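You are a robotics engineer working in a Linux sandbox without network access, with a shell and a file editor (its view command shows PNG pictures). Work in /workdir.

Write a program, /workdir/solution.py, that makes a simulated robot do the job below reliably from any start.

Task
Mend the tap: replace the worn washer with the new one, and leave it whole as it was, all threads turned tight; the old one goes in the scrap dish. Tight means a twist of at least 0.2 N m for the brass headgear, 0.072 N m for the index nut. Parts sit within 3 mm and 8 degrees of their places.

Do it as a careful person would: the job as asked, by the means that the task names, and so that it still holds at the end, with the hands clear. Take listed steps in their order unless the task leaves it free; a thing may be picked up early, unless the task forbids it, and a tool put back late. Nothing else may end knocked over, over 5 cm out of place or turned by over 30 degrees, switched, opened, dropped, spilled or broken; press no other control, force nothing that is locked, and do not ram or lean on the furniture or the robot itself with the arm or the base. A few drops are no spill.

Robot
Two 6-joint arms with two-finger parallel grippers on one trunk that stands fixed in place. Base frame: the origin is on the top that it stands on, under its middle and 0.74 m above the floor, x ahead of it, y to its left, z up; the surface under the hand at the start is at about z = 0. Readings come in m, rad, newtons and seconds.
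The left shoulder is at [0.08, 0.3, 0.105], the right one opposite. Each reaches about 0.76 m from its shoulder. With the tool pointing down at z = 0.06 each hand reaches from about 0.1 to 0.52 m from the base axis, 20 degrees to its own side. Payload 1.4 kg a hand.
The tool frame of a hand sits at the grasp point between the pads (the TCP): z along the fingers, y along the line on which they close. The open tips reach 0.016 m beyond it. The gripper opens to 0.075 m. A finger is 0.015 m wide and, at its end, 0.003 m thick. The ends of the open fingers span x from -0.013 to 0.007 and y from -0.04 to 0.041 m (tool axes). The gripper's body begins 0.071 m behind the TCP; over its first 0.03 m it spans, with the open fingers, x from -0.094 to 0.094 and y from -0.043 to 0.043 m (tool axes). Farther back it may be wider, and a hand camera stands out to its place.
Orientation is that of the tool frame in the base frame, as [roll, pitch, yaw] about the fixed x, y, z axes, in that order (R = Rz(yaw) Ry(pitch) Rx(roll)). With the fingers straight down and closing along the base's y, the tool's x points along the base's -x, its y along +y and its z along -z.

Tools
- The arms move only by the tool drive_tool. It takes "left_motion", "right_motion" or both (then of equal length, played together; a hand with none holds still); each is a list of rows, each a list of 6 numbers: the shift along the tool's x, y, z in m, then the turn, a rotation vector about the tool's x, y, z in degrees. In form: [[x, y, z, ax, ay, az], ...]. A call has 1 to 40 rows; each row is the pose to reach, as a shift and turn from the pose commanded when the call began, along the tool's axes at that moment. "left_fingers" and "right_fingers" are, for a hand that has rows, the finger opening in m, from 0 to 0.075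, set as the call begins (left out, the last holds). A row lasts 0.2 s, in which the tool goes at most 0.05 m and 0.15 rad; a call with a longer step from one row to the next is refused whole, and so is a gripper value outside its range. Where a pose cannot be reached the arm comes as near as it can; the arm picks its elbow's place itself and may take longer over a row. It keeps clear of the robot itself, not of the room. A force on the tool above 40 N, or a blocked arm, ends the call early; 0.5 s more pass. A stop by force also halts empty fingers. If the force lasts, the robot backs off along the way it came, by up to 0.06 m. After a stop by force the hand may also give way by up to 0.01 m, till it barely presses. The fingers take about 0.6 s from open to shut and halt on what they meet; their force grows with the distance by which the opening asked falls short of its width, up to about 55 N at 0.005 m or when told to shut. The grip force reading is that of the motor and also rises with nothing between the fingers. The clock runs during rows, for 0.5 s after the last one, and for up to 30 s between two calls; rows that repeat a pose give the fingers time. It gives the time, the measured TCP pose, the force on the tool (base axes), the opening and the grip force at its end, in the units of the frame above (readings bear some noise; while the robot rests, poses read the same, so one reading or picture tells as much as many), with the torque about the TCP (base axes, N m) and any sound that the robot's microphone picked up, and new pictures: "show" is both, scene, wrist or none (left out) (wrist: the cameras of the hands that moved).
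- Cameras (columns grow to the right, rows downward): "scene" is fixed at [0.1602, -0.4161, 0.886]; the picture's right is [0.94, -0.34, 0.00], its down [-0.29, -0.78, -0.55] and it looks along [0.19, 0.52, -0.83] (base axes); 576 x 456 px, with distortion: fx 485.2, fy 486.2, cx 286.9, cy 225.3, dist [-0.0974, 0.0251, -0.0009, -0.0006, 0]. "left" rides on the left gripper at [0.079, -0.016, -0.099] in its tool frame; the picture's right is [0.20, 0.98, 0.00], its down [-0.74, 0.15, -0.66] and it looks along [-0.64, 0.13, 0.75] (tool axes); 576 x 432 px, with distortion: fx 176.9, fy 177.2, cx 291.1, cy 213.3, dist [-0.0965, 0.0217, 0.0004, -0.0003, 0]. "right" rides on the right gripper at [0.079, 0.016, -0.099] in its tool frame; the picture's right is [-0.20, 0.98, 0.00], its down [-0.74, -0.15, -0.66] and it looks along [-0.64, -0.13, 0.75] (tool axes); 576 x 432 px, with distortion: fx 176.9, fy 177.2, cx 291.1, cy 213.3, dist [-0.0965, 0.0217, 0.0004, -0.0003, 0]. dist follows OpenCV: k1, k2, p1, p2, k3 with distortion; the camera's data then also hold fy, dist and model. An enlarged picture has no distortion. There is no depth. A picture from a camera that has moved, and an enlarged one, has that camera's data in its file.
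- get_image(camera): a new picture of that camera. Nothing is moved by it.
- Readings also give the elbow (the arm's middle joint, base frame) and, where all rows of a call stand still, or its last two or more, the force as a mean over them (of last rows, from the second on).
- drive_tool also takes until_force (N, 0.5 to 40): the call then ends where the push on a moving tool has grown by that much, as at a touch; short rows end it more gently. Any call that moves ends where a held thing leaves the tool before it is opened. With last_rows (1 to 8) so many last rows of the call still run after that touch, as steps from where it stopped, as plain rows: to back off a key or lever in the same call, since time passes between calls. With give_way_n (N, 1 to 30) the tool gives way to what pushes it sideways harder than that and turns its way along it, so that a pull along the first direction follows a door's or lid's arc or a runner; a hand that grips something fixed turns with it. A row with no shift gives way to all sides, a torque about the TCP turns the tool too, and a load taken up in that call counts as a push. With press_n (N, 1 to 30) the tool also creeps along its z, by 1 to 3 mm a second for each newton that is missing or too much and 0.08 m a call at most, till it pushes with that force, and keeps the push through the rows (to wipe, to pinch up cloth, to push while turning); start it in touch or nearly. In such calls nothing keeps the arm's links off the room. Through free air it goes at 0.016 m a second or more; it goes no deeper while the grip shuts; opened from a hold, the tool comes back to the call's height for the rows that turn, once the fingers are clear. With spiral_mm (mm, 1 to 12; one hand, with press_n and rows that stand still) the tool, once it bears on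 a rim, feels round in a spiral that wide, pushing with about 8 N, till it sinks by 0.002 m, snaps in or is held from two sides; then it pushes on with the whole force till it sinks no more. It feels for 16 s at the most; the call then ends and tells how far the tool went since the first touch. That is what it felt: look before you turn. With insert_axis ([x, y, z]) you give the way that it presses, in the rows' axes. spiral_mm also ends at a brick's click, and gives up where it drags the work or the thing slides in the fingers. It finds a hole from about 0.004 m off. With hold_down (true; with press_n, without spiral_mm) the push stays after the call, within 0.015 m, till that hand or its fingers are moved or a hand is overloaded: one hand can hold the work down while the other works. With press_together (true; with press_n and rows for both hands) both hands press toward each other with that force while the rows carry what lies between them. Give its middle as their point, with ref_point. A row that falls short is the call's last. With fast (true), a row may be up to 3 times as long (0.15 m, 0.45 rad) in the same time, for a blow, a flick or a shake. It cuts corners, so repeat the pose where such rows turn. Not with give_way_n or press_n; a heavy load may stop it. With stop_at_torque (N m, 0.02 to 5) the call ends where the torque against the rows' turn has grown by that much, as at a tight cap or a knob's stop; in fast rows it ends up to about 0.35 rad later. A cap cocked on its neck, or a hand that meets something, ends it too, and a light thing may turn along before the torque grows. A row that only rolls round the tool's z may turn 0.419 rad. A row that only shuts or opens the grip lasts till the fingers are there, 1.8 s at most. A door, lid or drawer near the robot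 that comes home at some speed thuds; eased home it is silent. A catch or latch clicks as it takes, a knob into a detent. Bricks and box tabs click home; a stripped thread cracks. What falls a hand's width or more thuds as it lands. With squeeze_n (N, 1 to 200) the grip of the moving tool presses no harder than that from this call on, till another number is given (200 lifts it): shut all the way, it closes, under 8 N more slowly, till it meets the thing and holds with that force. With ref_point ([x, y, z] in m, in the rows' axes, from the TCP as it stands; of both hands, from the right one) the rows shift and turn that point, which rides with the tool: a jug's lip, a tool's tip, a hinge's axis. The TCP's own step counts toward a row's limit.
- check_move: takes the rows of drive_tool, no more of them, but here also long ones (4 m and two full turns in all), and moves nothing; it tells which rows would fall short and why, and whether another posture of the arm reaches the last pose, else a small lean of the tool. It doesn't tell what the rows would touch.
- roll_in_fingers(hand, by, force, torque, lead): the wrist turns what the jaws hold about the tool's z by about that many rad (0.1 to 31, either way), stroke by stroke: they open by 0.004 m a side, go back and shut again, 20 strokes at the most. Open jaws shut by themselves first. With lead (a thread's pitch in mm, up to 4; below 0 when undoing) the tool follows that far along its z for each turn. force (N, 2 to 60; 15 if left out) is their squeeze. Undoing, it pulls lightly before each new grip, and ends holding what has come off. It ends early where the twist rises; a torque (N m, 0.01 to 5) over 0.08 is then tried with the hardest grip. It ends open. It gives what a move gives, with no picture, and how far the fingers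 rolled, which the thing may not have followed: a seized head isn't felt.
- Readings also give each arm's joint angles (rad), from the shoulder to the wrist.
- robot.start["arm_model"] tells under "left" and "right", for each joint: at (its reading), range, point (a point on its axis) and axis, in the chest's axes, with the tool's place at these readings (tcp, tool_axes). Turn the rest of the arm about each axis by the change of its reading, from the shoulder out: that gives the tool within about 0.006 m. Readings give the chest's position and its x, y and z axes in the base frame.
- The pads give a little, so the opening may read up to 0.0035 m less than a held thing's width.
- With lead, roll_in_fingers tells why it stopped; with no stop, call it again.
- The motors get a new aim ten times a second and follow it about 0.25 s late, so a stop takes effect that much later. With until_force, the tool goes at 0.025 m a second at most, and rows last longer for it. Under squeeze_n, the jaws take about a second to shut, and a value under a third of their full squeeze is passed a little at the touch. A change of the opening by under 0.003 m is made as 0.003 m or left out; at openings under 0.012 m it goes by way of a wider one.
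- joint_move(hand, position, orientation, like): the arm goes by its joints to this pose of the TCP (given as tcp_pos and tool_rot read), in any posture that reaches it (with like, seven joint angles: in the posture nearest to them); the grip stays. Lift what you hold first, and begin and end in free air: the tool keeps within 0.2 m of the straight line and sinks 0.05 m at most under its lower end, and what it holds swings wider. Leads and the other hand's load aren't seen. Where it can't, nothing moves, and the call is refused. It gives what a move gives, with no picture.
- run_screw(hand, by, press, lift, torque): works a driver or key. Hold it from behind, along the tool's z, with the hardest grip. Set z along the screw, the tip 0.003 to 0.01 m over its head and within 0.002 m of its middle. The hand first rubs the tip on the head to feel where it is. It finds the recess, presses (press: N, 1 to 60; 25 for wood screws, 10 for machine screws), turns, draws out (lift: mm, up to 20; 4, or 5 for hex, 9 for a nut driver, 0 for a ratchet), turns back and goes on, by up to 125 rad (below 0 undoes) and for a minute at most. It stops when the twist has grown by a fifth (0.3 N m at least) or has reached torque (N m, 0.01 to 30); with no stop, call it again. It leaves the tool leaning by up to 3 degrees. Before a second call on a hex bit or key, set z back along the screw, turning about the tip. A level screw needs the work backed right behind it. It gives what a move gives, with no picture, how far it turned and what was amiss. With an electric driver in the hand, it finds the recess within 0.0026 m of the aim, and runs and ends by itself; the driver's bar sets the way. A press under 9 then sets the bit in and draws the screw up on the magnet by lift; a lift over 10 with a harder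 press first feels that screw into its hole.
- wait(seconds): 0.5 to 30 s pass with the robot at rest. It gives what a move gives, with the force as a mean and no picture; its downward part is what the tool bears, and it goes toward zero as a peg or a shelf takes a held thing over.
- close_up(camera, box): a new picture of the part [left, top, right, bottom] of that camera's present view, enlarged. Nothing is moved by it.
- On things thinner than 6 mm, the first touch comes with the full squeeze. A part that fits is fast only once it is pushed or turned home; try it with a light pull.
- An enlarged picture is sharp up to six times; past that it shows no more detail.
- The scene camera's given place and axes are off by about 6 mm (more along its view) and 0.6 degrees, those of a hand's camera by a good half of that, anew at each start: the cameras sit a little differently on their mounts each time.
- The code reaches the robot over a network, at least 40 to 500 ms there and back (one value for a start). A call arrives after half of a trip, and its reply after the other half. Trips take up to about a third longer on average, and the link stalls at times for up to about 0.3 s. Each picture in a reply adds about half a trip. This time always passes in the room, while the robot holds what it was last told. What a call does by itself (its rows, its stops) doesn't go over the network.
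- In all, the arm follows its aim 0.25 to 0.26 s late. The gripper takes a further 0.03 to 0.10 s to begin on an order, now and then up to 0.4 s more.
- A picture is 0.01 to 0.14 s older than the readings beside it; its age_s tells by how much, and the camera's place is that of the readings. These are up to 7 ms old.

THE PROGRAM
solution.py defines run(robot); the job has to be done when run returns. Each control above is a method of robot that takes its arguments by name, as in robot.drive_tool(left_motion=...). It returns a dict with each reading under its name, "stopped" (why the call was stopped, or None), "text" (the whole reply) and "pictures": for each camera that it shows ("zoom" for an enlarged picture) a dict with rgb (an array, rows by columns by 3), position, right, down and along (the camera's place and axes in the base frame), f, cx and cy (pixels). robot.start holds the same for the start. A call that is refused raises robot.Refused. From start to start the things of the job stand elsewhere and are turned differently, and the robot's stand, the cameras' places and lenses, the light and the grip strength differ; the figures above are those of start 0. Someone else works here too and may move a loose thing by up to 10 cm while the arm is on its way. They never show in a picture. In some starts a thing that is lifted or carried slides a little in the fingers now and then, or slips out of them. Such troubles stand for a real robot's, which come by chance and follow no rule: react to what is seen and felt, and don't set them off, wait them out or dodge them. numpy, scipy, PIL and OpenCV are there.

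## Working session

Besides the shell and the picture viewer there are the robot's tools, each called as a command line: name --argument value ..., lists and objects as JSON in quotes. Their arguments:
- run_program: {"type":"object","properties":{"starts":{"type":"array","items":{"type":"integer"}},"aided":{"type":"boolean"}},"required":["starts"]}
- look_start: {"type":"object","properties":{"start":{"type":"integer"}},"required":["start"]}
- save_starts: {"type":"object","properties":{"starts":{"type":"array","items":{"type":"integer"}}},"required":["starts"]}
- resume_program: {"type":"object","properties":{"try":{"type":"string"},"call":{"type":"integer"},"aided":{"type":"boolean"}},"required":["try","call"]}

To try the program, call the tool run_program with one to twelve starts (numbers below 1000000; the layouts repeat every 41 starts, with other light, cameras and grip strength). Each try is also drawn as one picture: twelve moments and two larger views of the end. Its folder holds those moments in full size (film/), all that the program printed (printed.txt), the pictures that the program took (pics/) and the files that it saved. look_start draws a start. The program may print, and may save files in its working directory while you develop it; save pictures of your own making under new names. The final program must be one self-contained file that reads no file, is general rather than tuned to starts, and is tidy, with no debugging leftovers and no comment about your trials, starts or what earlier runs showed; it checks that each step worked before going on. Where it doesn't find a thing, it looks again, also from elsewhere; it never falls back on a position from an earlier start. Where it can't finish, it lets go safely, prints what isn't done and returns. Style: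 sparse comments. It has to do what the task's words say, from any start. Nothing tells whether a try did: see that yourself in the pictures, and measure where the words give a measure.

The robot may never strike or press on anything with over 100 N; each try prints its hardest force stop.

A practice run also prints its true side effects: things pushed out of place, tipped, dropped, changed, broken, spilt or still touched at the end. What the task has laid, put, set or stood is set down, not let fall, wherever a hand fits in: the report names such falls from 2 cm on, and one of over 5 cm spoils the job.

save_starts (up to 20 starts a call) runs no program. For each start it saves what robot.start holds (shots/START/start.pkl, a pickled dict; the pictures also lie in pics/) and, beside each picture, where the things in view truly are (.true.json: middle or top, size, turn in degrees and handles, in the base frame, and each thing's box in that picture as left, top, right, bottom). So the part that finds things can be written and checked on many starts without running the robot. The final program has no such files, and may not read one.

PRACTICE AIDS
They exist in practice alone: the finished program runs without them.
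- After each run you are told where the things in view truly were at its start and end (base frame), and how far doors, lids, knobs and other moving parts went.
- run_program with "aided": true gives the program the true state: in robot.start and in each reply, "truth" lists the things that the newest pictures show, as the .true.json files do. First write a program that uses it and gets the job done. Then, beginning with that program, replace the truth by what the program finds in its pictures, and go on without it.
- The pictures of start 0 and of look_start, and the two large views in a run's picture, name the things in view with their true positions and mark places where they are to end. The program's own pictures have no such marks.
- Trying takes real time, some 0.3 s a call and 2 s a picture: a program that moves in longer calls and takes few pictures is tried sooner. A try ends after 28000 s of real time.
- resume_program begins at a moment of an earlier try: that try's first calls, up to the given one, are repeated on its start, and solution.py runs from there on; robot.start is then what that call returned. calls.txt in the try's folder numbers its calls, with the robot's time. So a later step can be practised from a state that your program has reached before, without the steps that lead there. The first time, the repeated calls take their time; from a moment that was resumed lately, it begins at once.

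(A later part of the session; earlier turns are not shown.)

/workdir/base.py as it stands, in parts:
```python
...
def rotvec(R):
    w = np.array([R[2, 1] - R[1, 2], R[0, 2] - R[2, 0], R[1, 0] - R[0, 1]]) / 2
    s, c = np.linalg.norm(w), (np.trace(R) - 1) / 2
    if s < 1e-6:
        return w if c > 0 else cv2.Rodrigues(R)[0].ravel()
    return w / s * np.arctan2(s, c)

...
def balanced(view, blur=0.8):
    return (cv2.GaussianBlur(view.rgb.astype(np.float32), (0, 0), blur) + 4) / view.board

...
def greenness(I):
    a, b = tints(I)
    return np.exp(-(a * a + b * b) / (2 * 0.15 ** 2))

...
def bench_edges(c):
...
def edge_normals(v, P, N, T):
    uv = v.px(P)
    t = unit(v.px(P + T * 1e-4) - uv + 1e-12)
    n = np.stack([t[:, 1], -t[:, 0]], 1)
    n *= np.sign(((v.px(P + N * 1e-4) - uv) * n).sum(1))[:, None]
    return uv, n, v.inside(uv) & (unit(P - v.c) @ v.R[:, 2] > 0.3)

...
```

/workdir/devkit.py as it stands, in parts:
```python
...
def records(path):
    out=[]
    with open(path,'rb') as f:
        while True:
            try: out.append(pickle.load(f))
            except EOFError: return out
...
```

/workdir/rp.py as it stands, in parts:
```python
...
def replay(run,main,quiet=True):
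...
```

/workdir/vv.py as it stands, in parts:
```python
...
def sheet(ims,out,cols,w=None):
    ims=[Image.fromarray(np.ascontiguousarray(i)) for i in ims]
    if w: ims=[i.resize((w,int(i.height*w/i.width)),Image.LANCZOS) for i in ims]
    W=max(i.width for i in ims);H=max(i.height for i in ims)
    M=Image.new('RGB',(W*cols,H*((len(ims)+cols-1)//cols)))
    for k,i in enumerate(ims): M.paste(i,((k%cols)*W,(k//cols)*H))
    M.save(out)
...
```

```bash
cd /workdir && sed -n 520,930p tap.py
```

```text
    def let_go(self, gap):
        self.hand.held, self.hand.point, self.lean, self.cant = None, TIP, TILT, 0.0
        self.hand.fingers(gap)

    def grip(self, widths, squeeze=200):
        self.hand.fingers(0, squeeze_n=squeeze)
        return widths[0] < self.hand.gap < widths[1]

    def hold(self, part, foot):
        """Notes that the part is in the fingers; the hand now steers its foot."""
        p, R = self.hand.pose()
        self.hand.held, self.hand.point, self.cant = part, TIP + R.T @ (foot - p) * [1, 0, 1], 0.0
        if part is TOP:
            self.stand = None

    def reach(self, P, gap, swing=0.0, find=lambda P: P):
        """Lowers the open fingers to P, which `find` checks from close by."""
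        hand = self.hand
        for _ in range(3):
            hand.move(*hand.above(P, self.upright(P, swing), 0.018), left_fingers=gap)
            self.look()
            P, aim = find(P), P
            if P is None or np.linalg.norm(P - aim) < 0.005:
                break
        if P is not None:
            hand.trim(hand.above(P, self.upright(P, swing), 0.018)[0], 0.0015, 0.003)
            hand.lower(P[2] + 0.002)
            hand.trim(P, 0.0008)
        return P

    def take(self, part, P, up, tips, swing, squeeze):
        """Grips the part with the fingertips at `tips`, or where a close look shows that they belong."""
        def close(aim):
            found = self.confirm(part, (P + aim - tips, up))
            return found and found[0] + tips - P
        aim = self.reach(tips, part.gap, swing, close)
        if aim is not None and self.grip(part.widths, squeeze):
            self.hold(part, P + aim - tips)
            return True
        self.let_go(part.gap)
        return False

    def take_standing(self, part, P):
        tips = P + Z * part.grip
        if part is TOP:
            yaw = self.find_top(P)[1] or 0.0
            swing = self.come_to(tips, part.gap, [wrap(yaw + self.hand.bearing(Z) - self.hand.bearing(P) - ENTRY_YAW, QUARTER)])
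        else:
            swing = self.come_to(tips, part.gap)
        if self.take(part, P, Z, tips, swing, part.squeeze):
            self.hand.lower(P[2] + 0.012)

    def take_lying(self, part, P, up):
        """Grips a lying part across its axis and, but for the worn washer, stands it up."""
        self.stand_back()
        hand, middle = self.hand, P + up * (part.grip + 0.004 * (part is TOP))
        slant, ways = np.arccos(up[2]), []
        along = np.arctan2(up[1], up[0]) - hand.bearing(middle)
        for side, lean, cant in product((1, -1), np.radians(np.arange(-40, 61, 5)), CANTS):
            if part is NEW and slant - lean < 1.15:
                cost = 0.003 * (slant - lean)
            else:
                cost = 0.01 + 0.004 * abs(lean - 0.3)
            ways.append((cost + 0.012 * abs(cant), wrap(along + (side < 0) * np.pi), -side * lean, cant))
        swing = self.stance(middle, part.gap, ways)
        room = middle[2] - ground(middle) - 0.0055 * abs(np.sin(self.lean))
        tips = middle + self.upright(middle, swing)[:, 2] * min(0.006, room / np.cos(self.lean))
        self.travel(tips, swing)
        self.go(tips + Z * 0.04, swing)
        if not self.take(part, P, up, tips, swing, 15 if part is TOP else part.squeeze):
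            return
        if part is TOP:
            self.right_top(up, swing)
        elif part is NEW:
            self.right_washer(up)

    def set_down(self, P, gap, press, swing=0.0):
        hand = self.hand
        p, R = hand.above(P, self.upright(P, swing), 0.008)
        hand.move(p, R, step=0.015)
        hand.trim(p, 0.001, 0.002)
        hand.lower(P[2] - press)
        self.last_seen[hand.held.name] = P
        self.let_go(gap)

    def right_top(self, up, swing):
        """Raises the top in an arc about its foot, letting its nut pivot in the light grip, and parks it."""
        hand, lean = self.hand, self.lean
        foot = hand.pose()[0] + level(up, 0) * 0.01
        hand.point = TIP
        for share in (0.25, 0.5, 0.75, 1):
            self.lean = lean + (0.4 - lean) * share
            self.go(level(foot, ground(foot) + 0.012 * (1 - share)) + unit(up + (Z - up) * share) * TOP.grip, swing)
        self.grip(TOP.widths)
        self.hold(TOP, hand.pose()[0] - Z * TOP.grip)
        self.travel(Z)
        self.look()
        self.park_top()

    def right_washer(self, up):
        """Stands the lying washer on the clearing; if the hand can't lean that far, lays it there crosswise."""
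        spot, R = CLEARING, self.hand.pose()[1]
        lean = np.arctan2(-up @ R[:, 0], -up @ R[:, 2])
        self.rise(NEW.carry)
        if abs(lean) < 1.25:
            self.lean = np.clip(lean, -0.95, 0.85)
            swing = self.come_to(spot, NEW.gap)
        else:
            spot = spot + Z * NEW.rests[0][1]
            swing = self.come_to(spot, NEW.gap, [-QUARTER if lean > 0 else 1.0], CANTS)
        self.look()
        self.set_down(spot, NEW.gap, 0.0, swing)

    def fetch(self, part):
        """Finds the part, in the tap or wherever else it stands or lies, and tries to take it up."""
        near = self.last_seen.get(part.name)
        if near is not None and off_axis(near) < 0.04:
            z = self.nut_height() if part is TOP else None
            if z is not None:
                return self.unscrew(z)
            if part is WORN and self.seated(part):
                return self.draw_worn()
        P, up = self.search(part.name, lambda view, near: self.spot(part, view, near), near)
        self.last_seen[part.name] = P
        return self.take_standing(part, P) if up[2] > 0.9 else self.take_lying(part, P, up)

    def carry(self, part, deliver, arrived, first=None):
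        """Fetches and delivers a part, anew if it slips out or is missed, till a look shows it in its place."""
        hand = self.hand
        for attempt in range(10):
            try:
                first() if first and not attempt else self.fetch(part)
                if not hand.held:
                    continue
                deliver()
            except Lost:
                self.last_seen[part.name] = hand.pose()[0]
                self.let_go(part.gap)
            if arrived():
                return
        raise Trouble(f'the {part.name} could not be brought to its place')

    # The steps

    def grip_nut(self, z, swing):
        for _ in range(3):
            self.hand.trim(Z * z, 0.0015, 0.001)
            if self.grip(TOP.widths):
                return
            self.let_go(TOP.gap)
            self.reach(Z * z, TOP.gap, swing)
        raise Trouble('the fingers do not find the index nut')

    def unscrew(self, z=NUT_GRIP):
        """Turns the whole top out by its nut, till a light pull lifts it."""
        hand, pull = self.hand, np.eye(6)[1] * 0.06
        self.travel(Z)
        self.look()
        self.reach(Z * min(z, NUT_FREE + 0.008), 0.032, -SWING)
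        for _ in range(24):
            end = SWING if z < NUT_FREE + 0.0003 else 0.0
            low, z = min(z, NUT_FREE), z + PITCH * (end + SWING) / (2 * np.pi)
            high = min(z, NUT_FREE)
            self.grip_nut(low, -SWING)
            self.turn(low, high, -SWING, end, learn=False)
            if not end:
                before = hand.pose()[0][2]
                hand.send([hand.aim - pull] * 4)
                if hand.pose()[0][2] - before > 0.004:
                    break
                hand.send([hand.aim + pull] * 2)
            self.let_go(0.03)
            self.turn(high, high, end, -SWING)
        else:
            raise Trouble('the headgear does not come free')
        self.hold(TOP, hand.pose()[0] - Z * TOP.grip)
        hand.lower(FOOT['z'] + 0.018)
        self.gauge()
        hand.trim(Z * hand.pose()[0][2], 0.0015, 0.003)
        hand.move(Z * 0.095, self.upright(Z), step=0.005)

    def park_top(self):
        if off_axis(self.hand.pose()[0]) < 0.02:
            self.gauge()
        self.travel(STAND)
        self.look()
        self.set_down(STAND, 0.04, 0.003)

    def top_parked(self):
        if off_axis(self.last_seen[TOP.name] - STAND) < 0.015:
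            self.rise(0.135)
            found = self.confirm(TOP, (STAND, Z))
            self.stand = found and found[0]
        return self.stand is not None

    def draw_worn(self):
        tips = Z * (WASHER_SEAT + WORN.grip)
        self.go(Z * 0.135)
        self.reach(tips, 0.022)
        if not self.grip(WORN.widths, WORN.squeeze):
            self.last_seen[WORN.name] = tips
            return self.let_go(0.022)
        self.hold(WORN, Z * WASHER_SEAT)
        self.hand.move(Z * 0.085, self.upright(Z), step=0.005)
        self.gauge_washer()

    def scrap_worn(self):
        near = None
        for _ in range(4):
            near = self.search('scrap dish', lambda view, _: locate_dish(view), np.array([0, 0.1]) if near is None else near)
            swing = self.come_to(near, WORN.gap)
            dish = locate_dish(self.look())
            if dish is not None and off_axis(dish - near) < 0.015:
                p, R = self.hand.pose()
                lying = (R @ (TIP - self.hand.point))[2] < 0.015
                return self.set_down(dish + Z * WORN.rests[0][1] * lying, WORN.gap, 0.001, swing)
        raise Trouble('the scrap dish is not where it was seen')

    def worn_scrapped(self):
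        near = self.last_seen[WORN.name]
        self.rise(0.13)
        view = self.look()
        dish = locate_dish(view)
        found = dish is not None and off_axis(dish - near) < 0.1 and self.spot(WORN, view, dish)
        return bool(found) and np.abs(found[0] + found[1] * 0.015 - dish)[:2].max() < DISH['half']

    def centre(self, mouth, z, entry):
        """Holds the part at height z so that the shoulder alone brings it upright over the mouth at `entry`."""
        hand = self.hand
        for _ in range(5):
            self.gauge()
            (p, R), (p0, R0) = hand.above(level(mouth, entry), self.upright(Z), z - entry), hand.pose()
            askew = np.linalg.norm(rotvec(R @ R0.T)[:2]) > 0.025
            if not askew and off_axis(p - p0) < 0.0007 and abs(p[2] - p0[2]) < 0.0015:
                return
            if askew or np.linalg.norm(p - p0) > 0.004:
                hand.move(p + Z * 0.002, R, step=0.005)
                self.look()
            hand.trim(p, 0.0004, 0.001)

    def sink(self, z):
        if self.hand.pose()[0][2] > z + 0.001:
            self.hand.lower(z)
        return self.hand.pose()[0][2] < z + 0.0025

    def seat_washer(self):
        hand = self.hand
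        self.travel(Z)
        if self.sight is None:
            self.watch()
        self.go(Z * 0.088)
        self.look()
        for nudge in NUDGES:
            self.centre(heading(SIDE) * nudge, 0.077, 0.069)
            if self.sink(0.07) and self.sink(0.064):
                break
            hand.lower(0.08)
        else:
            raise Trouble('the new washer does not enter the tap')
        seat = Z * max(WASHER_SEAT, SEAL['top'] + 0.002 - np.linalg.norm(hand.point - TIP))
        p, R = hand.above(seat, self.upright(Z), 0.005)
        hand.move(p, R, step=0.004)
        hand.trim(p, 0.001, 0.0015)
        self.sink(seat[2] - 0.0005)
        self.last_seen[NEW.name] = seat
        self.let_go(0.02)

    def washer_seated(self):
        self.rise(0.135)
        return off_axis(self.last_seen[NEW.name]) < 0.04 and self.seated(NEW)

    def seat_top(self):
        hand = self.hand
        self.travel(Z)
        self.look()
        for nudge in NUDGES:
            mouth = heading(SIDE) * nudge
            self.centre(mouth, 0.089, 0.078)
            if self.sink(0.081) and self.sink(0.076):
                self.gauge_top()
                hand.trim(hand.above(level(mouth / 2, 0.07), self.upright(Z), 0.005)[0], 0.0006, 0.002)
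                if self.sink(0.067):
                    self.sink(0.063)
                    self.last_seen[TOP.name] = hand.pose()[0]
                    return self.let_go(0.032)
            hand.lower(0.092)
        raise Trouble('the headgear does not enter the tap')

    def top_seated(self):
        return off_axis(self.last_seen[TOP.name]) < 0.04 and self.seated(TOP)

    def handle_yaw(self, z=NUT_GRIP):
        for _ in range(3):
            yaw = self.find_top(Z * (z - TOP.grip))[1]
            if yaw is not None:
                return yaw
            self.look()
        raise Trouble('the handle is not seen')

    def stroke(self, z, half):
        self.grip_nut(z, half)
        self.turn(z, z - 0.001, half, -half, learn=False, relax=False)
        self.let_go(0.03)

    def screw_in(self):
        """Runs the top most of the way down its thread; tells whether it has sunk as it should."""
        z = first = self.nut_height(False) or NUT_FREE
        self.reach(Z * z, 0.032, SWING)
        for k in range(9):
            self.stroke(z, SWING)
            z = max(z - PITCH * SWING / np.pi, NUT_GRIP)
            self.turn(z, z, -SWING, SWING if k < 8 else 0.6)
        return (self.nut_height(False) or 1) < max(first - 0.003, NUT_GRIP + 0.002)

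    def run_home(self):
        """Short strokes, till the fingers slip round the nut and the handle stands still; gives the handle's yaw."""
        yaw = self.handle_yaw()
        for _ in range(12):
            self.stroke(NUT_GRIP + 0.0003, 0.6)
            self.turn(NUT_GRIP, NUT_GRIP, -0.6, 0.6)
            yaw, before = self.handle_yaw(), yaw
            if (before - yaw + 0.1) % QUARTER < 0.3:
                return yaw
        raise Trouble('the headgear does not screw home')

    def pull(self, yaw, angle):
        """Turns the handle by two of its balls; gives the twist at the end, or None if the fingers came off."""
        hand, swing = self.hand, wrap(yaw - self.hand.bearing(Z) - 0.28, QUARTER) + 0.28
        hand.fingers(0.072)
        hand.point = TIP * 0.3
        self.reach(Z * HANDLE_GRIP, 0.072, swing)
        held = self.grip((0.05, 0.06)) and self.turn(HANDLE_GRIP, HANDLE_GRIP, swing, swing - angle - 0.05,
                                                     learn=False, relax=False, hold=5)
        twist = hand.torque[2] if held and hand.gap > 0.05 else None
        self.let_go(0.072)
        self.rise(0.15)
        self.go(Z * 0.15)
        self.look()
        return twist

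    def tighten(self):
        """The last pull on the handle drags the nut along, tightens both threads and squares the handle."""
        for _ in range(3):
            yaw = self.run_home()
            angle = left = yaw if 0.25 < yaw < 0.7 else 0.45
            goal, twist = yaw - angle, None
            for _ in range(3):
                twist = self.pull(goal + left, left)
                left = wrap(self.handle_yaw() - goal - 0.3, QUARTER) + 0.3
                if twist is not None or left < 0.1:
                    break
            if twist > 0.33 if twist is not None else left < angle - 0.15:
                return
            self.reach(Z * NUT_GRIP, 0.032, 0.6)
        raise Trouble('the threads do not come tight')

    def open_tap(self):
        self.find_tap()
        self.find_fingertips()
        self.watch()
        self.carry(TOP, self.park_top, self.top_parked, self.unscrew)

    def remove_washer(self):
        self.carry(WORN, self.scrap_worn, self.worn_scrapped, self.draw_worn)

    def fit_washer(self):
        self.carry(NEW, self.seat_washer, self.washer_seated)

    def close_tap(self):
        for _ in range(3):
            self.carry(TOP, self.seat_top, self.top_seated)
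            if self.screw_in():
                return
        raise Trouble('the headgear does not catch its thread')

    def withdraw(self):
        """Sets down what is still held, and takes both hands clear."""
        part = self.hand.held
        try:
            if part is TOP:
                self.travel(STAND)
                self.set_down(STAND, 0.04, 0.003)
            elif part:
                self.stand_back()
                self.set_down(CLEARING, part.gap, 0.001, self.come_to(CLEARING, part.gap))
        except Trouble:
            pass
        self.let_go(max(self.hand.gap, TOP.gap))
        self.rise(0.2)
        self.stand_back()

def run(robot):
    job = Job(robot)
    steps = [('take the top off the tap', job.open_tap), ('put the worn washer in the scrap dish', job.remove_washer),
             ('fit the new washer', job.fit_washer), ('screw the top back in', job.close_tap), ('tighten both threads', job.tighten)]
    try:
        while steps:
            steps[0][1]()
            steps.pop(0)
    except (Trouble, robot.Refused) as trouble:
        print(f'Stopped, as {trouble}. Not done:', '; '.join(name for name, _ in steps))
    try:
        job.withdraw()
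    except (Trouble, robot.Refused) as trouble:
        print(f'The hands are not clear, as {trouble}.')
```

```bash
cd /workdir && cat devkit.py dev.py dev7.py mk.sh build.py collect.py; ls runs | tail -20; cat runs/038_start83/dev.txt; cat runs/038_start83/calls.txt; ls runs/038_start83/pics
```

```text
"""Development wrapper: records every reply, replays them offline, prints the truth."""
import pickle,os,sys,time,glob,numpy as np,cv2,traceback
np.set_printoptions(precision=1,suppress=True,linewidth=220)
def pack(r):
    r=dict(r); r['pictures']={k:dict(p,rgb=cv2.imencode('.png',np.asarray(p['rgb']))[1]) for k,p in (r.get('pictures') or {}).items()}; return r
def unpack(r):
    r=dict(r); r['pictures']={k:dict(p,rgb=cv2.imdecode(p['rgb'],1)) for k,p in r['pictures'].items()}; return r
def records(path):
    out=[]
    with open(path,'rb') as f:
        while True:
            try: out.append(pickle.load(f))
            except EOFError: return out
class End(BaseException): pass
class Rec:
    def __init__(s,robot,old=None,upto=None,quiet=False):
        s.r=robot; s.path=old; s.n=0; s.truth={}; s.fresh={}; s.quiet=quiet
        s.old=records(old)[:None if upto is None else upto+1] if old else []
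        s.Refused=robot.Refused if robot else RuntimeError
        s.f=open('log.pkl','wb') if robot else None
        s.start=unpack(s.old[0][2]) if s.old else robot.start
        s.note('start',{},s.start)
    def note(s,name,k,r):
        for t in r.get('truth') or []: s.truth[t['name']]=t; s.fresh[t['name']]=s.n
        s.last=r
        if s.f: pickle.dump(s.old[s.n] if s.n<len(s.old) else (name,k,pack(r)),s.f); s.f.flush()
    @property
    def live(s): return s.r is None or s.n>=len(s.old)-1
    def __getattr__(s,name):
        if name.startswith('__'): raise AttributeError
        def f(**k):
            if s.n+1<len(s.old):
                n0,k0,r=s.old[s.n+1]
                if n0!=name: raise End(f'replay differs at {s.n+1}: {name} for {n0}')
                r=unpack(r)
            elif s.r is None: raise End('end of log')
            else: r=getattr(s.r,name)(**k)
            s.n+=1; s.note(name,k,r)
            if name in ('drive_tool','wait','joint_move') and s.live and not s.quiet:
                for l in r['text'].split('\n'):
                    if not l.startswith(('t:','left_','right_','chest','left joints','right joints')) and l.strip(): say(s,'  ##',l[:160])
            return r
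        return f
def say(rob,*a):
    if rob.live: print(rob.n,*a,**(dict(file=open('dev.txt','a')) if rob.r is not None else {}))
def state(arm):
    p,R=arm.pose(); yaw=np.degrees(np.arctan2(-R[0,1],R[1,1]))
    return f"p {p*1000} yaw {yaw:.0f} tilt {np.degrees(np.arctan2(-R[2,0],-R[2,2])):.1f} side {np.degrees(np.arcsin(R[2,1])):.1f} gap {arm.gap*1000:.1f} Tz {arm.torque[2]:.2f}"
def true(rob,*names):
    o=np.array(rob.start_tap); out=[]
    for n in names:
        t=[v for k,v in rob.truth.items() if n in k]; f=[v for k,v in rob.fresh.items() if n in k]
        if t: t=t[0]; out.append(f"{n}{'' if f[0]>=rob.n-1 else '(old)'} {np.round((np.array(t['centre'])-o)*1000).astype(int)} y{t['yaw']:.0f} t{t['tilt']:.0f}")
    return ' | '.join(out)
def trace(cls,name,after):
    f=getattr(cls,name)
    def g(self,*a,**k):
        r=f(self,*a,**k); after(self,r,*a,**k); return r
    setattr(cls,name,g)
def tap_of(rob):
    rob.start_tap=np.r_[rob.truth['index nut']['centre'][:2],0] if 'index nut' in rob.truth else np.zeros(3)
from devkit import *
from tap import *
import tap
S=lambda J,*a: say(J.robot,*a)
KEY={'top of the tap':'headgear','new washer':'new','worn washer':'worn'}
def sc(o): return np.round(np.array(getattr(o,'scores',[]),float)*100)
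def pose(r): return r if not r else f'{r[0]*1000} up {np.round(r[1]*100)}'
trace(Job,'look',lambda J,v,*a: S(J,'look',state(J.hand)))
trace(Job,'gauge_top',lambda J,r: S(J,'gauge',r,state(J.hand),'point',J.hand.point*1000,f'lean {np.degrees(J.lean):.1f}',true(J.robot,'headgear')))
trace(Job,'gauge_washer',lambda J,r: S(J,'gauge',r,sc(J),state(J.hand),'point',J.hand.point*1000,f'lean {np.degrees(J.lean):.1f}',true(J.robot,KEY[J.hand.held.name])))
trace(Job,'reach',lambda J,r,P,*a,**k: S(J,'reach',None if r is None else r*1000,state(J.hand)))
trace(Job,'grip',lambda J,r,*a,**k: S(J,'grip',r,state(J.hand),J.hand.reply['left_grasp_force']))
trace(Job,'sink',lambda J,r,z: S(J,'sink',round(z,4),r,state(J.hand)))
trace(Job,'stance',lambda J,r,P,*a: S(J,'stance',P*1000,np.degrees(r)))
trace(Job,'find_top',lambda J,r,P: S(J,'top',r[0] is not None and (r[0]*1000,round(np.degrees(r[1]))),sc(J),true(J.robot,'headgear','handle','nut')))
trace(Job,'confirm',lambda J,r,part,*a: S(J,'confirm',part.name,pose(r),round(float(SCORES[0]),3),true(J.robot,KEY[part.name])))
trace(Job,'spot',lambda J,r,part,*a: S(J,'spot',part.name,pose(r),round(float(SCORES[0]),3),true(J.robot,KEY[part.name])))
trace(Job,'turn',lambda J,r,*a,**k: k and S(J,'turn',state(J.hand)))
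trace(Job,'nut_height',lambda J,r,*a: S(J,'nut',r and round(r*1000,1),true(J.robot,'headgear','handle','nut')))
trace(Job,'seated',lambda J,r,part: S(J,'seated',part.name,r,true(J.robot,KEY[part.name])))
trace(Job,'pull',lambda J,r,y,a: S(J,'pull',round(np.degrees(y)),round(np.degrees(a)),r,true(J.robot,'headgear','handle','nut')))
trace(Job,'set_down',lambda J,r,P,*a: S(J,'set down',P*1000,state(J.hand)))
trace(Job,'take_lying',lambda J,r,*a: S(J,'take_lying',state(J.hand)))
JOB=[]
trace(Profile,'stem',lambda p,r,part,top: JOB and S(JOB[-1],'stem',part.name,top,r,np.round(np.array(p.scores)*[100,100,1000,1000,1000],1)))
trace(Job,'__init__',lambda J,r,rob: JOB.append(J))
_let_go=Job.let_go
def let_go(J,gap):
    if J.hand.held and J.hand.gap<0.003:
        S(J,'!! LOST',J.hand.held.name,state(J.hand)); print('LOST',J.hand.held.name,'at call',J.robot.n)
    _let_go(J,gap)
Job.let_go=let_go
for n in ['find_tap','find_fingertips','watch','stand_back','unscrew','park_top','top_parked','draw_worn','scrap_worn','worn_scrapped','fetch','seat_washer','washer_seated','seat_top','top_seated','screw_in','run_home','tighten','right_top','right_washer']:
    trace(Job,n,lambda J,r,*a,n=n: S(J,'==',n,r,f"t {J.robot.last.get('t',0):.0f}"))
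def main(rob):
    tap_of(rob)
    tap.run(rob)
    S(JOB[-1],'END',true(rob,'headgear','handle','nut','new','worn','seal','dish'))
"""Deliberate drops: the fingers open and shut again after the held part has been carried a given way."""
import dev, json, fcntl, os
from dev import *
PLAN=[]; WAY=[0.0]; STOP=['top_seated']
def plan(rob):
    if rob.old:
        p=json.load(open(os.path.dirname(rob.path)+'/plan.json'))
    else:
        with open('/workdir/scen.txt','r+') as f:
            fcntl.flock(f,fcntl.LOCK_EX); L=f.read().split('\n'); f.seek(0); f.truncate(); f.write('\n'.join(L[1:]))
        p=json.loads(L[0])
    if rob.r is not None: json.dump(p,open('plan.json','w'))
    PLAN[:]=p; print('plan',p)
STEP=['']
for n in ['open_tap','remove_washer','fit_washer','close_tap']:
    def wrap_step(n=n,f=getattr(Job,n)):
        def g(J): STEP[0]=n; return f(J)
        setattr(Job,n,g)
    wrap_step()
trace(Job,'hold',lambda J,r,*a: WAY.__setitem__(0,0.0))
_send=Arm.send
def send(arm,aims,**o):
    if arm.held and PLAN and PLAN[0][0]==STEP[0]:
        last=arm.aim
        for k,q in enumerate(aims):
            WAY[0]+=np.linalg.norm(arm.fk(q)[0]-arm.fk(last)[0]); last=q
            if WAY[0]>PLAN[0][1]:
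                PLAN.pop(0); held=arm.held
                _send(arm,list(aims[:k+1])+[q]*2); arm.held=None
                S(JOB[-1],'!! DROP',held.name,state(arm))
                arm.fingers(arm.gap+0.012,3); arm.fingers(0); arm.held=held
                S(JOB[-1],'!! DROPPED',state(arm),true(arm.robot,KEY[held.name],*(['nut'] if held is TOP else [])))
                return _send(arm,[q])
    return _send(arm,aims,**o)
Arm.send=send
def screw_in(J): raise Trouble('the test is over')
def main(rob):
    plan(rob)
    if STOP: Job.screw_in=screw_in
    dev.main(rob)
#!/bin/bash
# mk.sh module [run call]
if [ -z "$2" ]; then a=""; else a=",'/workdir/runs/$2/log.pkl',$3"; fi
cat > /workdir/solution.py <<EOF
import sys; sys.path.insert(0,'/workdir')
from $1 import *
def run(robot):
    main(Rec(robot$a))
EOF
"""Joins base.py and tap.py into the one file solution.py, without the lines that serve the logging."""
import re
b, t = open('/workdir/base.py').read(), open('/workdir/tap.py').read()
t = t.replace('from base import *\n\n', '')
s = b + '\n' + t
s = re.sub(r'^ +self\.(scores|best) = .*\n', '', s, flags=re.M)
s = re.sub(r'\n+(?=(def|class) )', '\n\n\n', s)
open('/workdir/solution.py', 'w').write(s)
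"""collect.py MODULE RUN... : replays and stores the hand's views (bench frame) with the truth in views/RUN.pkl"""
import sys,os,importlib; sys.path.insert(0,'/workdir')
from rp import *
import tap,base
mod=importlib.import_module(sys.argv[1]); import dev
os.makedirs('views',exist_ok=True)
V=[]
def keep(J,v,kind):
    rob=J.robot; T={k:(np.array(t['centre'])-rob.start_tap,t['yaw'],t['tilt']) for k,t in rob.truth.items() if 'centre' in t and 'tilt' in t}
    V.append(dict(n=rob.n,kind=kind,view=v,truth=T))
trace(tap.Job,'look',lambda J,v,*a: keep(J,v,'look'))
trace(base.Arm,'picture',lambda A,v,*a: a and keep(dev.JOB[-1],v,'zoom'))
run=sys.argv[2]
replay(run,mod.main)
pickle.dump(V,open(f'views/{run}.pkl','wb')); print(run,len(V))
034_start47
034_start48
034_start49
034_start50
034_start51
034_start52
034_start53
034_start54
034_start55
034_start56
034_start57
035_start54
036_start42
037_start42
038_start58
038_start59
038_start60
038_start82
038_start83
038_start84
11 == stand_back None t 15
11 END headgear(old) [  0   0 100] y-90 t0 | handle [  0   0 121] y-90 t0 | nut [  0   0 139] y-90 t0 | new [  88 -149   29] y140 t0 | dish [  0 175  20] y-90 t0
1 0.8 s joint_move
2 3.1 s drive_tool
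3 3.9 s joint_move
4 6.3 s drive_tool
5 8.5 s drive_tool
6 8.5 s get_image
7 10.6 s drive_tool
8 10.6 s get_image
9 13.1 s drive_tool
10 13.1 s get_image
11 14.7 s drive_tool
000_left.json
000_left.png
000_right.json
000_right.png
000_scene.json
000_scene.png
007_left.json
007_left.png
009_left.json
009_left.png
012_left.json
012_left.png
```

```bash
cd /workdir && cat vv.py rp.py t11.py; python -c "
from vv import *
import cv2
ims=[cv2.imread('runs/038_start83/pics/'+n+'.png')[...,::-1] for n in ['000_scene','007_left','009_left','012_left']]
sheet(ims,'pics/sheet.png',2,576)
"; cat runs/038_start83/printed.txt
```

```text
import sys,pickle,glob,numpy as np,cv2
from harness import *
from PIL import Image
def load(p): return pickle.load(open(p,'rb'))
def sheet(ims,out,cols,w=None):
    ims=[Image.fromarray(np.ascontiguousarray(i)) for i in ims]
    if w: ims=[i.resize((w,int(i.height*w/i.width)),Image.LANCZOS) for i in ims]
    W=max(i.width for i in ims);H=max(i.height for i in ims)
    M=Image.new('RGB',(W*cols,H*((len(ims)+cols-1)//cols)))
    for k,i in enumerate(ims): M.paste(i,((k%cols)*W,(k//cols)*H))
    M.save(out)
if __name__=='__main__':
    sheet([load(p)['view'].rgb for p in sys.argv[4:]],sys.argv[1],int(sys.argv[2]),int(sys.argv[3]) or None)
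"""replay helper: python rp.py RUN  -> Job with all Profiles in PROF"""
import sys; sys.path.insert(0,'/workdir')
from devkit import *
from vv import sheet
import tap
PROF=[]
trace(tap.Job,'profile',lambda J,r,*a,**k: PROF.append((J.robot.n,r)))
def shown(p,masks=True):
    im=np.clip(p.I*p.view.board,0,255).astype(np.uint8)[::-1].copy()
    if masks:
        for f,c in [(tap.is_red,(255,255,0)),(tap.is_blue,(0,255,255)),(tap.is_brass,(255,0,255))]:
            cs,_=cv2.findContours(f(p.I)[::-1].astype(np.uint8),cv2.RETR_LIST,cv2.CHAIN_APPROX_NONE); cv2.drawContours(im,cs,-1,c,1)
    return im
def replay(run,main,quiet=True):
    rob=Rec(None,f'/workdir/runs/{run}/log.pkl',quiet=quiet)
    out=sys.stdout
    if quiet: sys.stdout=open('/dev/null','w')
    try: main(rob)
    except (End,Exception) as e: print('ended:',repr(e),file=out)
    sys.stdout=out
    return rob
import sys,importlib; sys.path.insert(0,'/workdir')
from rp import *
import tap,base
from base import *
mod=importlib.import_module(sys.argv[1]); import dev
src=open('base.py').read()
a=src.index('def fit_bench'); b=src.index('class Arm')
code=src[a:b].replace("    return v\n","    v.plate=int((np.abs(r) < 0.7)[kind==0].sum()); v.rough=rough; v.n=len(r)\n    return v\n")
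exec(code,base.__dict__); tap.fit_bench=base.fit_bench
ROWS=[]
_c=Arm.correct
def correct(A,v):
    p,R=A.pose(); _c(A,v); p1,R1=A.pose()
    ROWS.append((A.robot.n,A.side,v.rough,v.support,v.plate,np.linalg.norm(p1-p)*1000,np.degrees(np.linalg.norm(rotvec(R1@R.T))),p1*1000))
Arm.correct=correct
replay(sys.argv[2],mod.main)
for r in ROWS:
    if r[2] or r[5]>6 or r[6]>2.5 or r[4]<30: print(sys.argv[2],r[0],r[1],'rough' if r[2] else 'fine','sup',r[3],'plate',r[4],f'd {r[5]:.1f} a {r[6]:.1f}',np.round(r[7]))
print(len(ROWS),'looks')
plan [['open_tap', 0.13], ['fit_washer', 0.3]]
Stopped, as the tap was not found from close by. Not done: take the top off the tap; put the worn washer in the scrap dish; fit the new washer; screw the top back in; tighten both threads
```

View /workdir/pics/sheet.png

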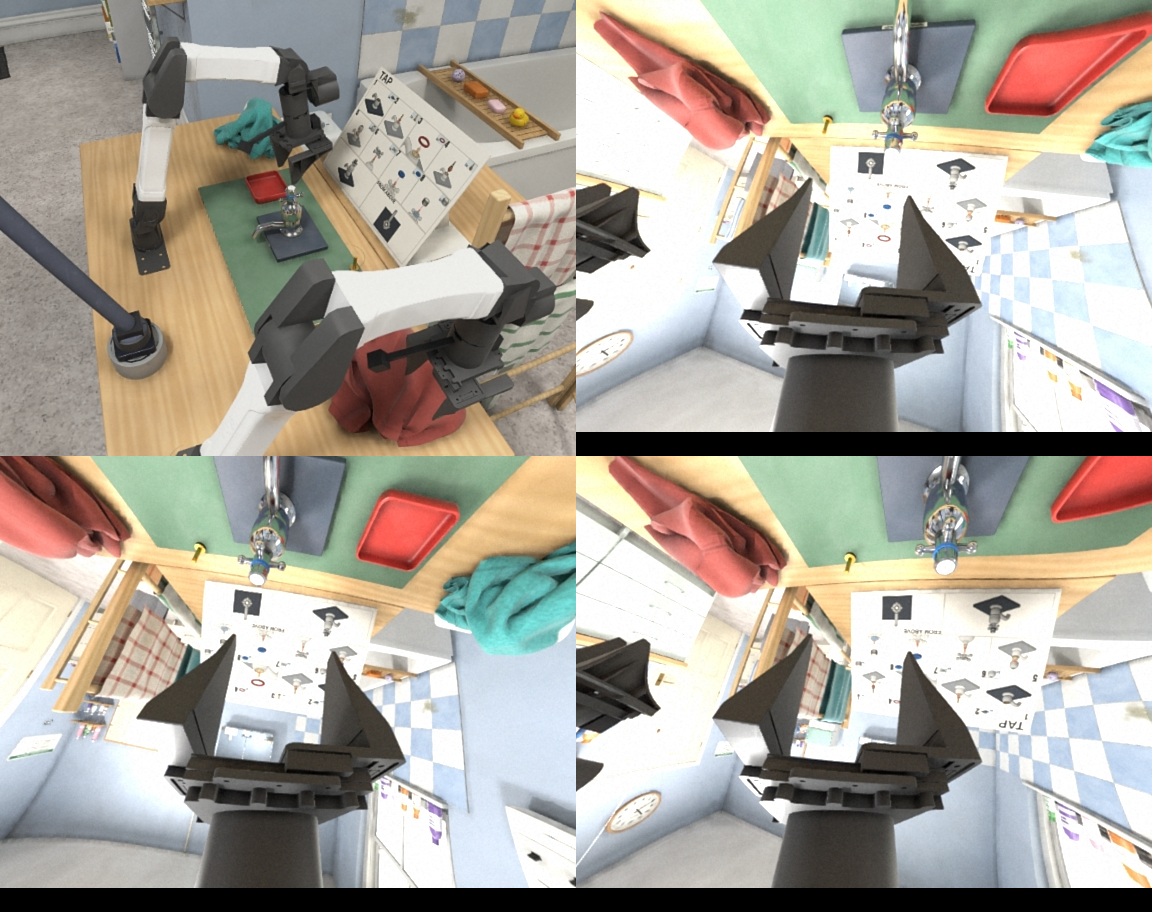

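```bash
cd /workdir && python - <<'E'
from devkit import *
np.set_printoptions(precision=3)
for n,k,r in records('runs/038_start83/log.pkl'):
    print(n,[ (a,len(b)) for a,b in k.items() if 'motion' in a], r.get('left_tcp_pos'), r.get('left_tool_rot'), r.get('left_joint angles'), r.get('stopped'))
r=records('runs/038_start83/log.pkl')[0][2]
print(r['arm_model']['left']['range'])
for n,k,r in records('runs/034_start52/log.pkl')[:8]:
    print(n,[ (a,len(b)) for a,b in k.items() if 'motion' in a], r.get('left_tcp_pos'), r.get('left_tool_rot'), r.get('left_joint angles'), r.get('stopped'))
E
python - <<'E'
import sys; sys.path.insert(0,'/workdir')
from rp import *
import tap,base,dev
from base import *
_f=base.fit_bench
def f(v,rough=False):
    o=_f(v,rough); print(rough,o.support,(o.c-v.c)*1000,np.degrees(rotvec(o.R@v.R.T)),v.board,file=sys.stderr); return o
tap.fit_bench=f
_fb=tap.find_bench
def fb(v):
    o=_fb(v); print(o,file=sys.stderr); return o
tap.find_bench=fb
rob=replay('038_start83',dev.main); print(rob.start_tap*1000)
E
```

```text
start [] [0.3975, 0.2922, 0.1253] [-3.122, -0.004, -3.136] [0.012, 0.435, 0.0, 1.295, 1.417, 1.552, 0.017] None
joint_move [] [0.3975, 0.2922, 0.1253] [-3.122, -0.004, -3.136] [0.012, 0.435, 0.0, 1.295, 1.417, 1.552, 0.017] None
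drive_tool [('right_motion', 9)] [0.3975, 0.2921, 0.1253] [-3.122, -0.004, -3.136] [0.012, 0.435, 0.0, 1.295, 1.417, 1.552, 0.017] None
joint_move [] [0.3975, 0.2921, 0.1253] [-3.122, -0.004, -3.136] [0.012, 0.435, 0.0, 1.295, 1.417, 1.552, 0.017] None
drive_tool [('left_motion', 9)] [0.3865, 0.2919, 0.239] [-3.138, 0.508, -3.136] [0.026, -0.01, 0.0, 1.408, 1.236, 1.581, 0.028] None
drive_tool [('left_motion', 8)] [0.3205, 0.2001, 0.2175] [-3.131, 0.469, 2.77] [0.358, -0.18, 0.0, 1.639, 1.215, 1.553, -0.012] None
get_image [] None None None None
drive_tool [('left_motion', 6)] [0.3395, 0.2519, 0.2321] [-3.14, 0.443, 2.983] [0.171, -0.119, 0.0, 1.518, 1.297, 1.574, 0.01] None
get_image [] None None None None
drive_tool [('left_motion', 8)] [0.3673, 0.1525, 0.2326] [-3.135, 0.443, 2.683] [0.443, 0.099, 0.0, 1.3, 1.297, 1.557, -0.016] None
get_image [] None None None None
drive_tool [('left_motion', 4)] [0.3673, 0.1526, 0.2327] [-3.135, 0.443, 2.683] [0.443, 0.099, 0.0, 1.3, 1.299, 1.557, -0.016] None
[[-2.58309, 3.01942], [-1.53589, 2.05949], [0.0, 0.0], [0.03491, 3.05433], [-1.53589, 1.53589], [0.03491, 3.10669], [-2.05949, 2.05949]]
start [] [0.3982, 0.2923, 0.115] [-3.124, -0.004, -3.138] [0.012, 0.435, 0.0, 1.335, 1.375, 1.553, 0.016] None
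joint_move [] [0.3982, 0.2923, 0.115] [-3.124, -0.004, -3.138] [0.012, 0.435, 0.0, 1.335, 1.375, 1.553, 0.016] None
drive_tool [('right_motion', 9)] [0.3982, 0.2922, 0.115] [-3.124, -0.004, -3.138] [0.012, 0.435, 0.0, 1.335, 1.375, 1.553, 0.016] None
joint_move [] [0.3982, 0.2922, 0.115] [-3.124, -0.004, -3.138] [0.012, 0.435, 0.0, 1.335, 1.375, 1.553, 0.016] None
drive_tool [('left_motion', 9)] [0.3874, 0.2914, 0.2383] [-3.14, 0.511, -3.138] [0.03, -0.012, 0.0, 1.414, 1.229, 1.587, 0.03] None
drive_tool [('left_motion', 11)] [0.2641, 0.1521, 0.2156] [-3.136, 0.454, 2.517] [0.623, -0.264, 0.0, 1.705, 1.246, 1.564, -0.002] None
get_image [] None None None None
drive_tool [('left_motion', 9)] [0.1975, 0.0553, 0.206] [-3.078, 0.25, 2.103] [1.021, 0.017, 0.0, 1.47, 1.405, 1.503, -0.017] None
[375. 200.   0.](array([0.38, 0.2 , 0.  ]), np.float64(0.48561642648820086))
True 2 [-0.67 -5.65 -1.84] [-2.1   0.87 -2.06] [168.81 213.83 181.24]
True 128 [-101.43  -21.64   55.07] [ -6.61 -11.33   1.49] [143.33 189.08 162.73]
True 145 [-14.42  -7.62  -2.62] [-5.93 -6.95  3.49] [164.1  199.77 166.32]
```

```bash
cd /workdir && cat > t14.py <<'E'
import sys; sys.path.insert(0,'/workdir')
from rp import *
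import tap,base,dev
from base import *
VS=[]
_f=base.fit_bench
def f(v,rough=False):
    o=_f(v,rough); VS.append((v,o)); return o
tap.fit_bench=f
rob=replay(sys.argv[1],dev.main)
ims=[]
for v,o in VS[:3]:
    im=cv2.resize(v.rgb[:220],None,fx=2,fy=2)
    for w,c in [(v,(255,0,255)),(o,(255,255,0))]:
        P,N,T,kind=bench_edges(w.c); uv,n,ok=edge_normals(w,P,N,T)
        for p in uv[ok]: cv2.circle(im,(int(p[0]*2),int(p[1]*2)),1,c,-1)
    ims.append(im)
    I=balanced(v); print(v.board, v.rgb[40,200],v.rgb[60,300-30],v.rgb[30,450], v.rgb[110,400])
    if len(ims)<2: ims.append(cv2.resize(np.uint8(np.repeat(greenness(I)[:220,:,None],3,2)*255),None,fx=2,fy=2))
sheet(ims,'pics/sheet.png',1)
E
python t14.py 038_start83
```

```text
[168.81 213.83 181.24] [197 241 201] [168 196 176] [136 165 138] [135 162 132]
[143.33 189.08 162.73] [183 220 188] [106 107 107] [107 129 107] [143  36  32]
[164.1  199.77 166.32] [178 213 181] [170 208 175] [149 177 148] [240 197 139]
```

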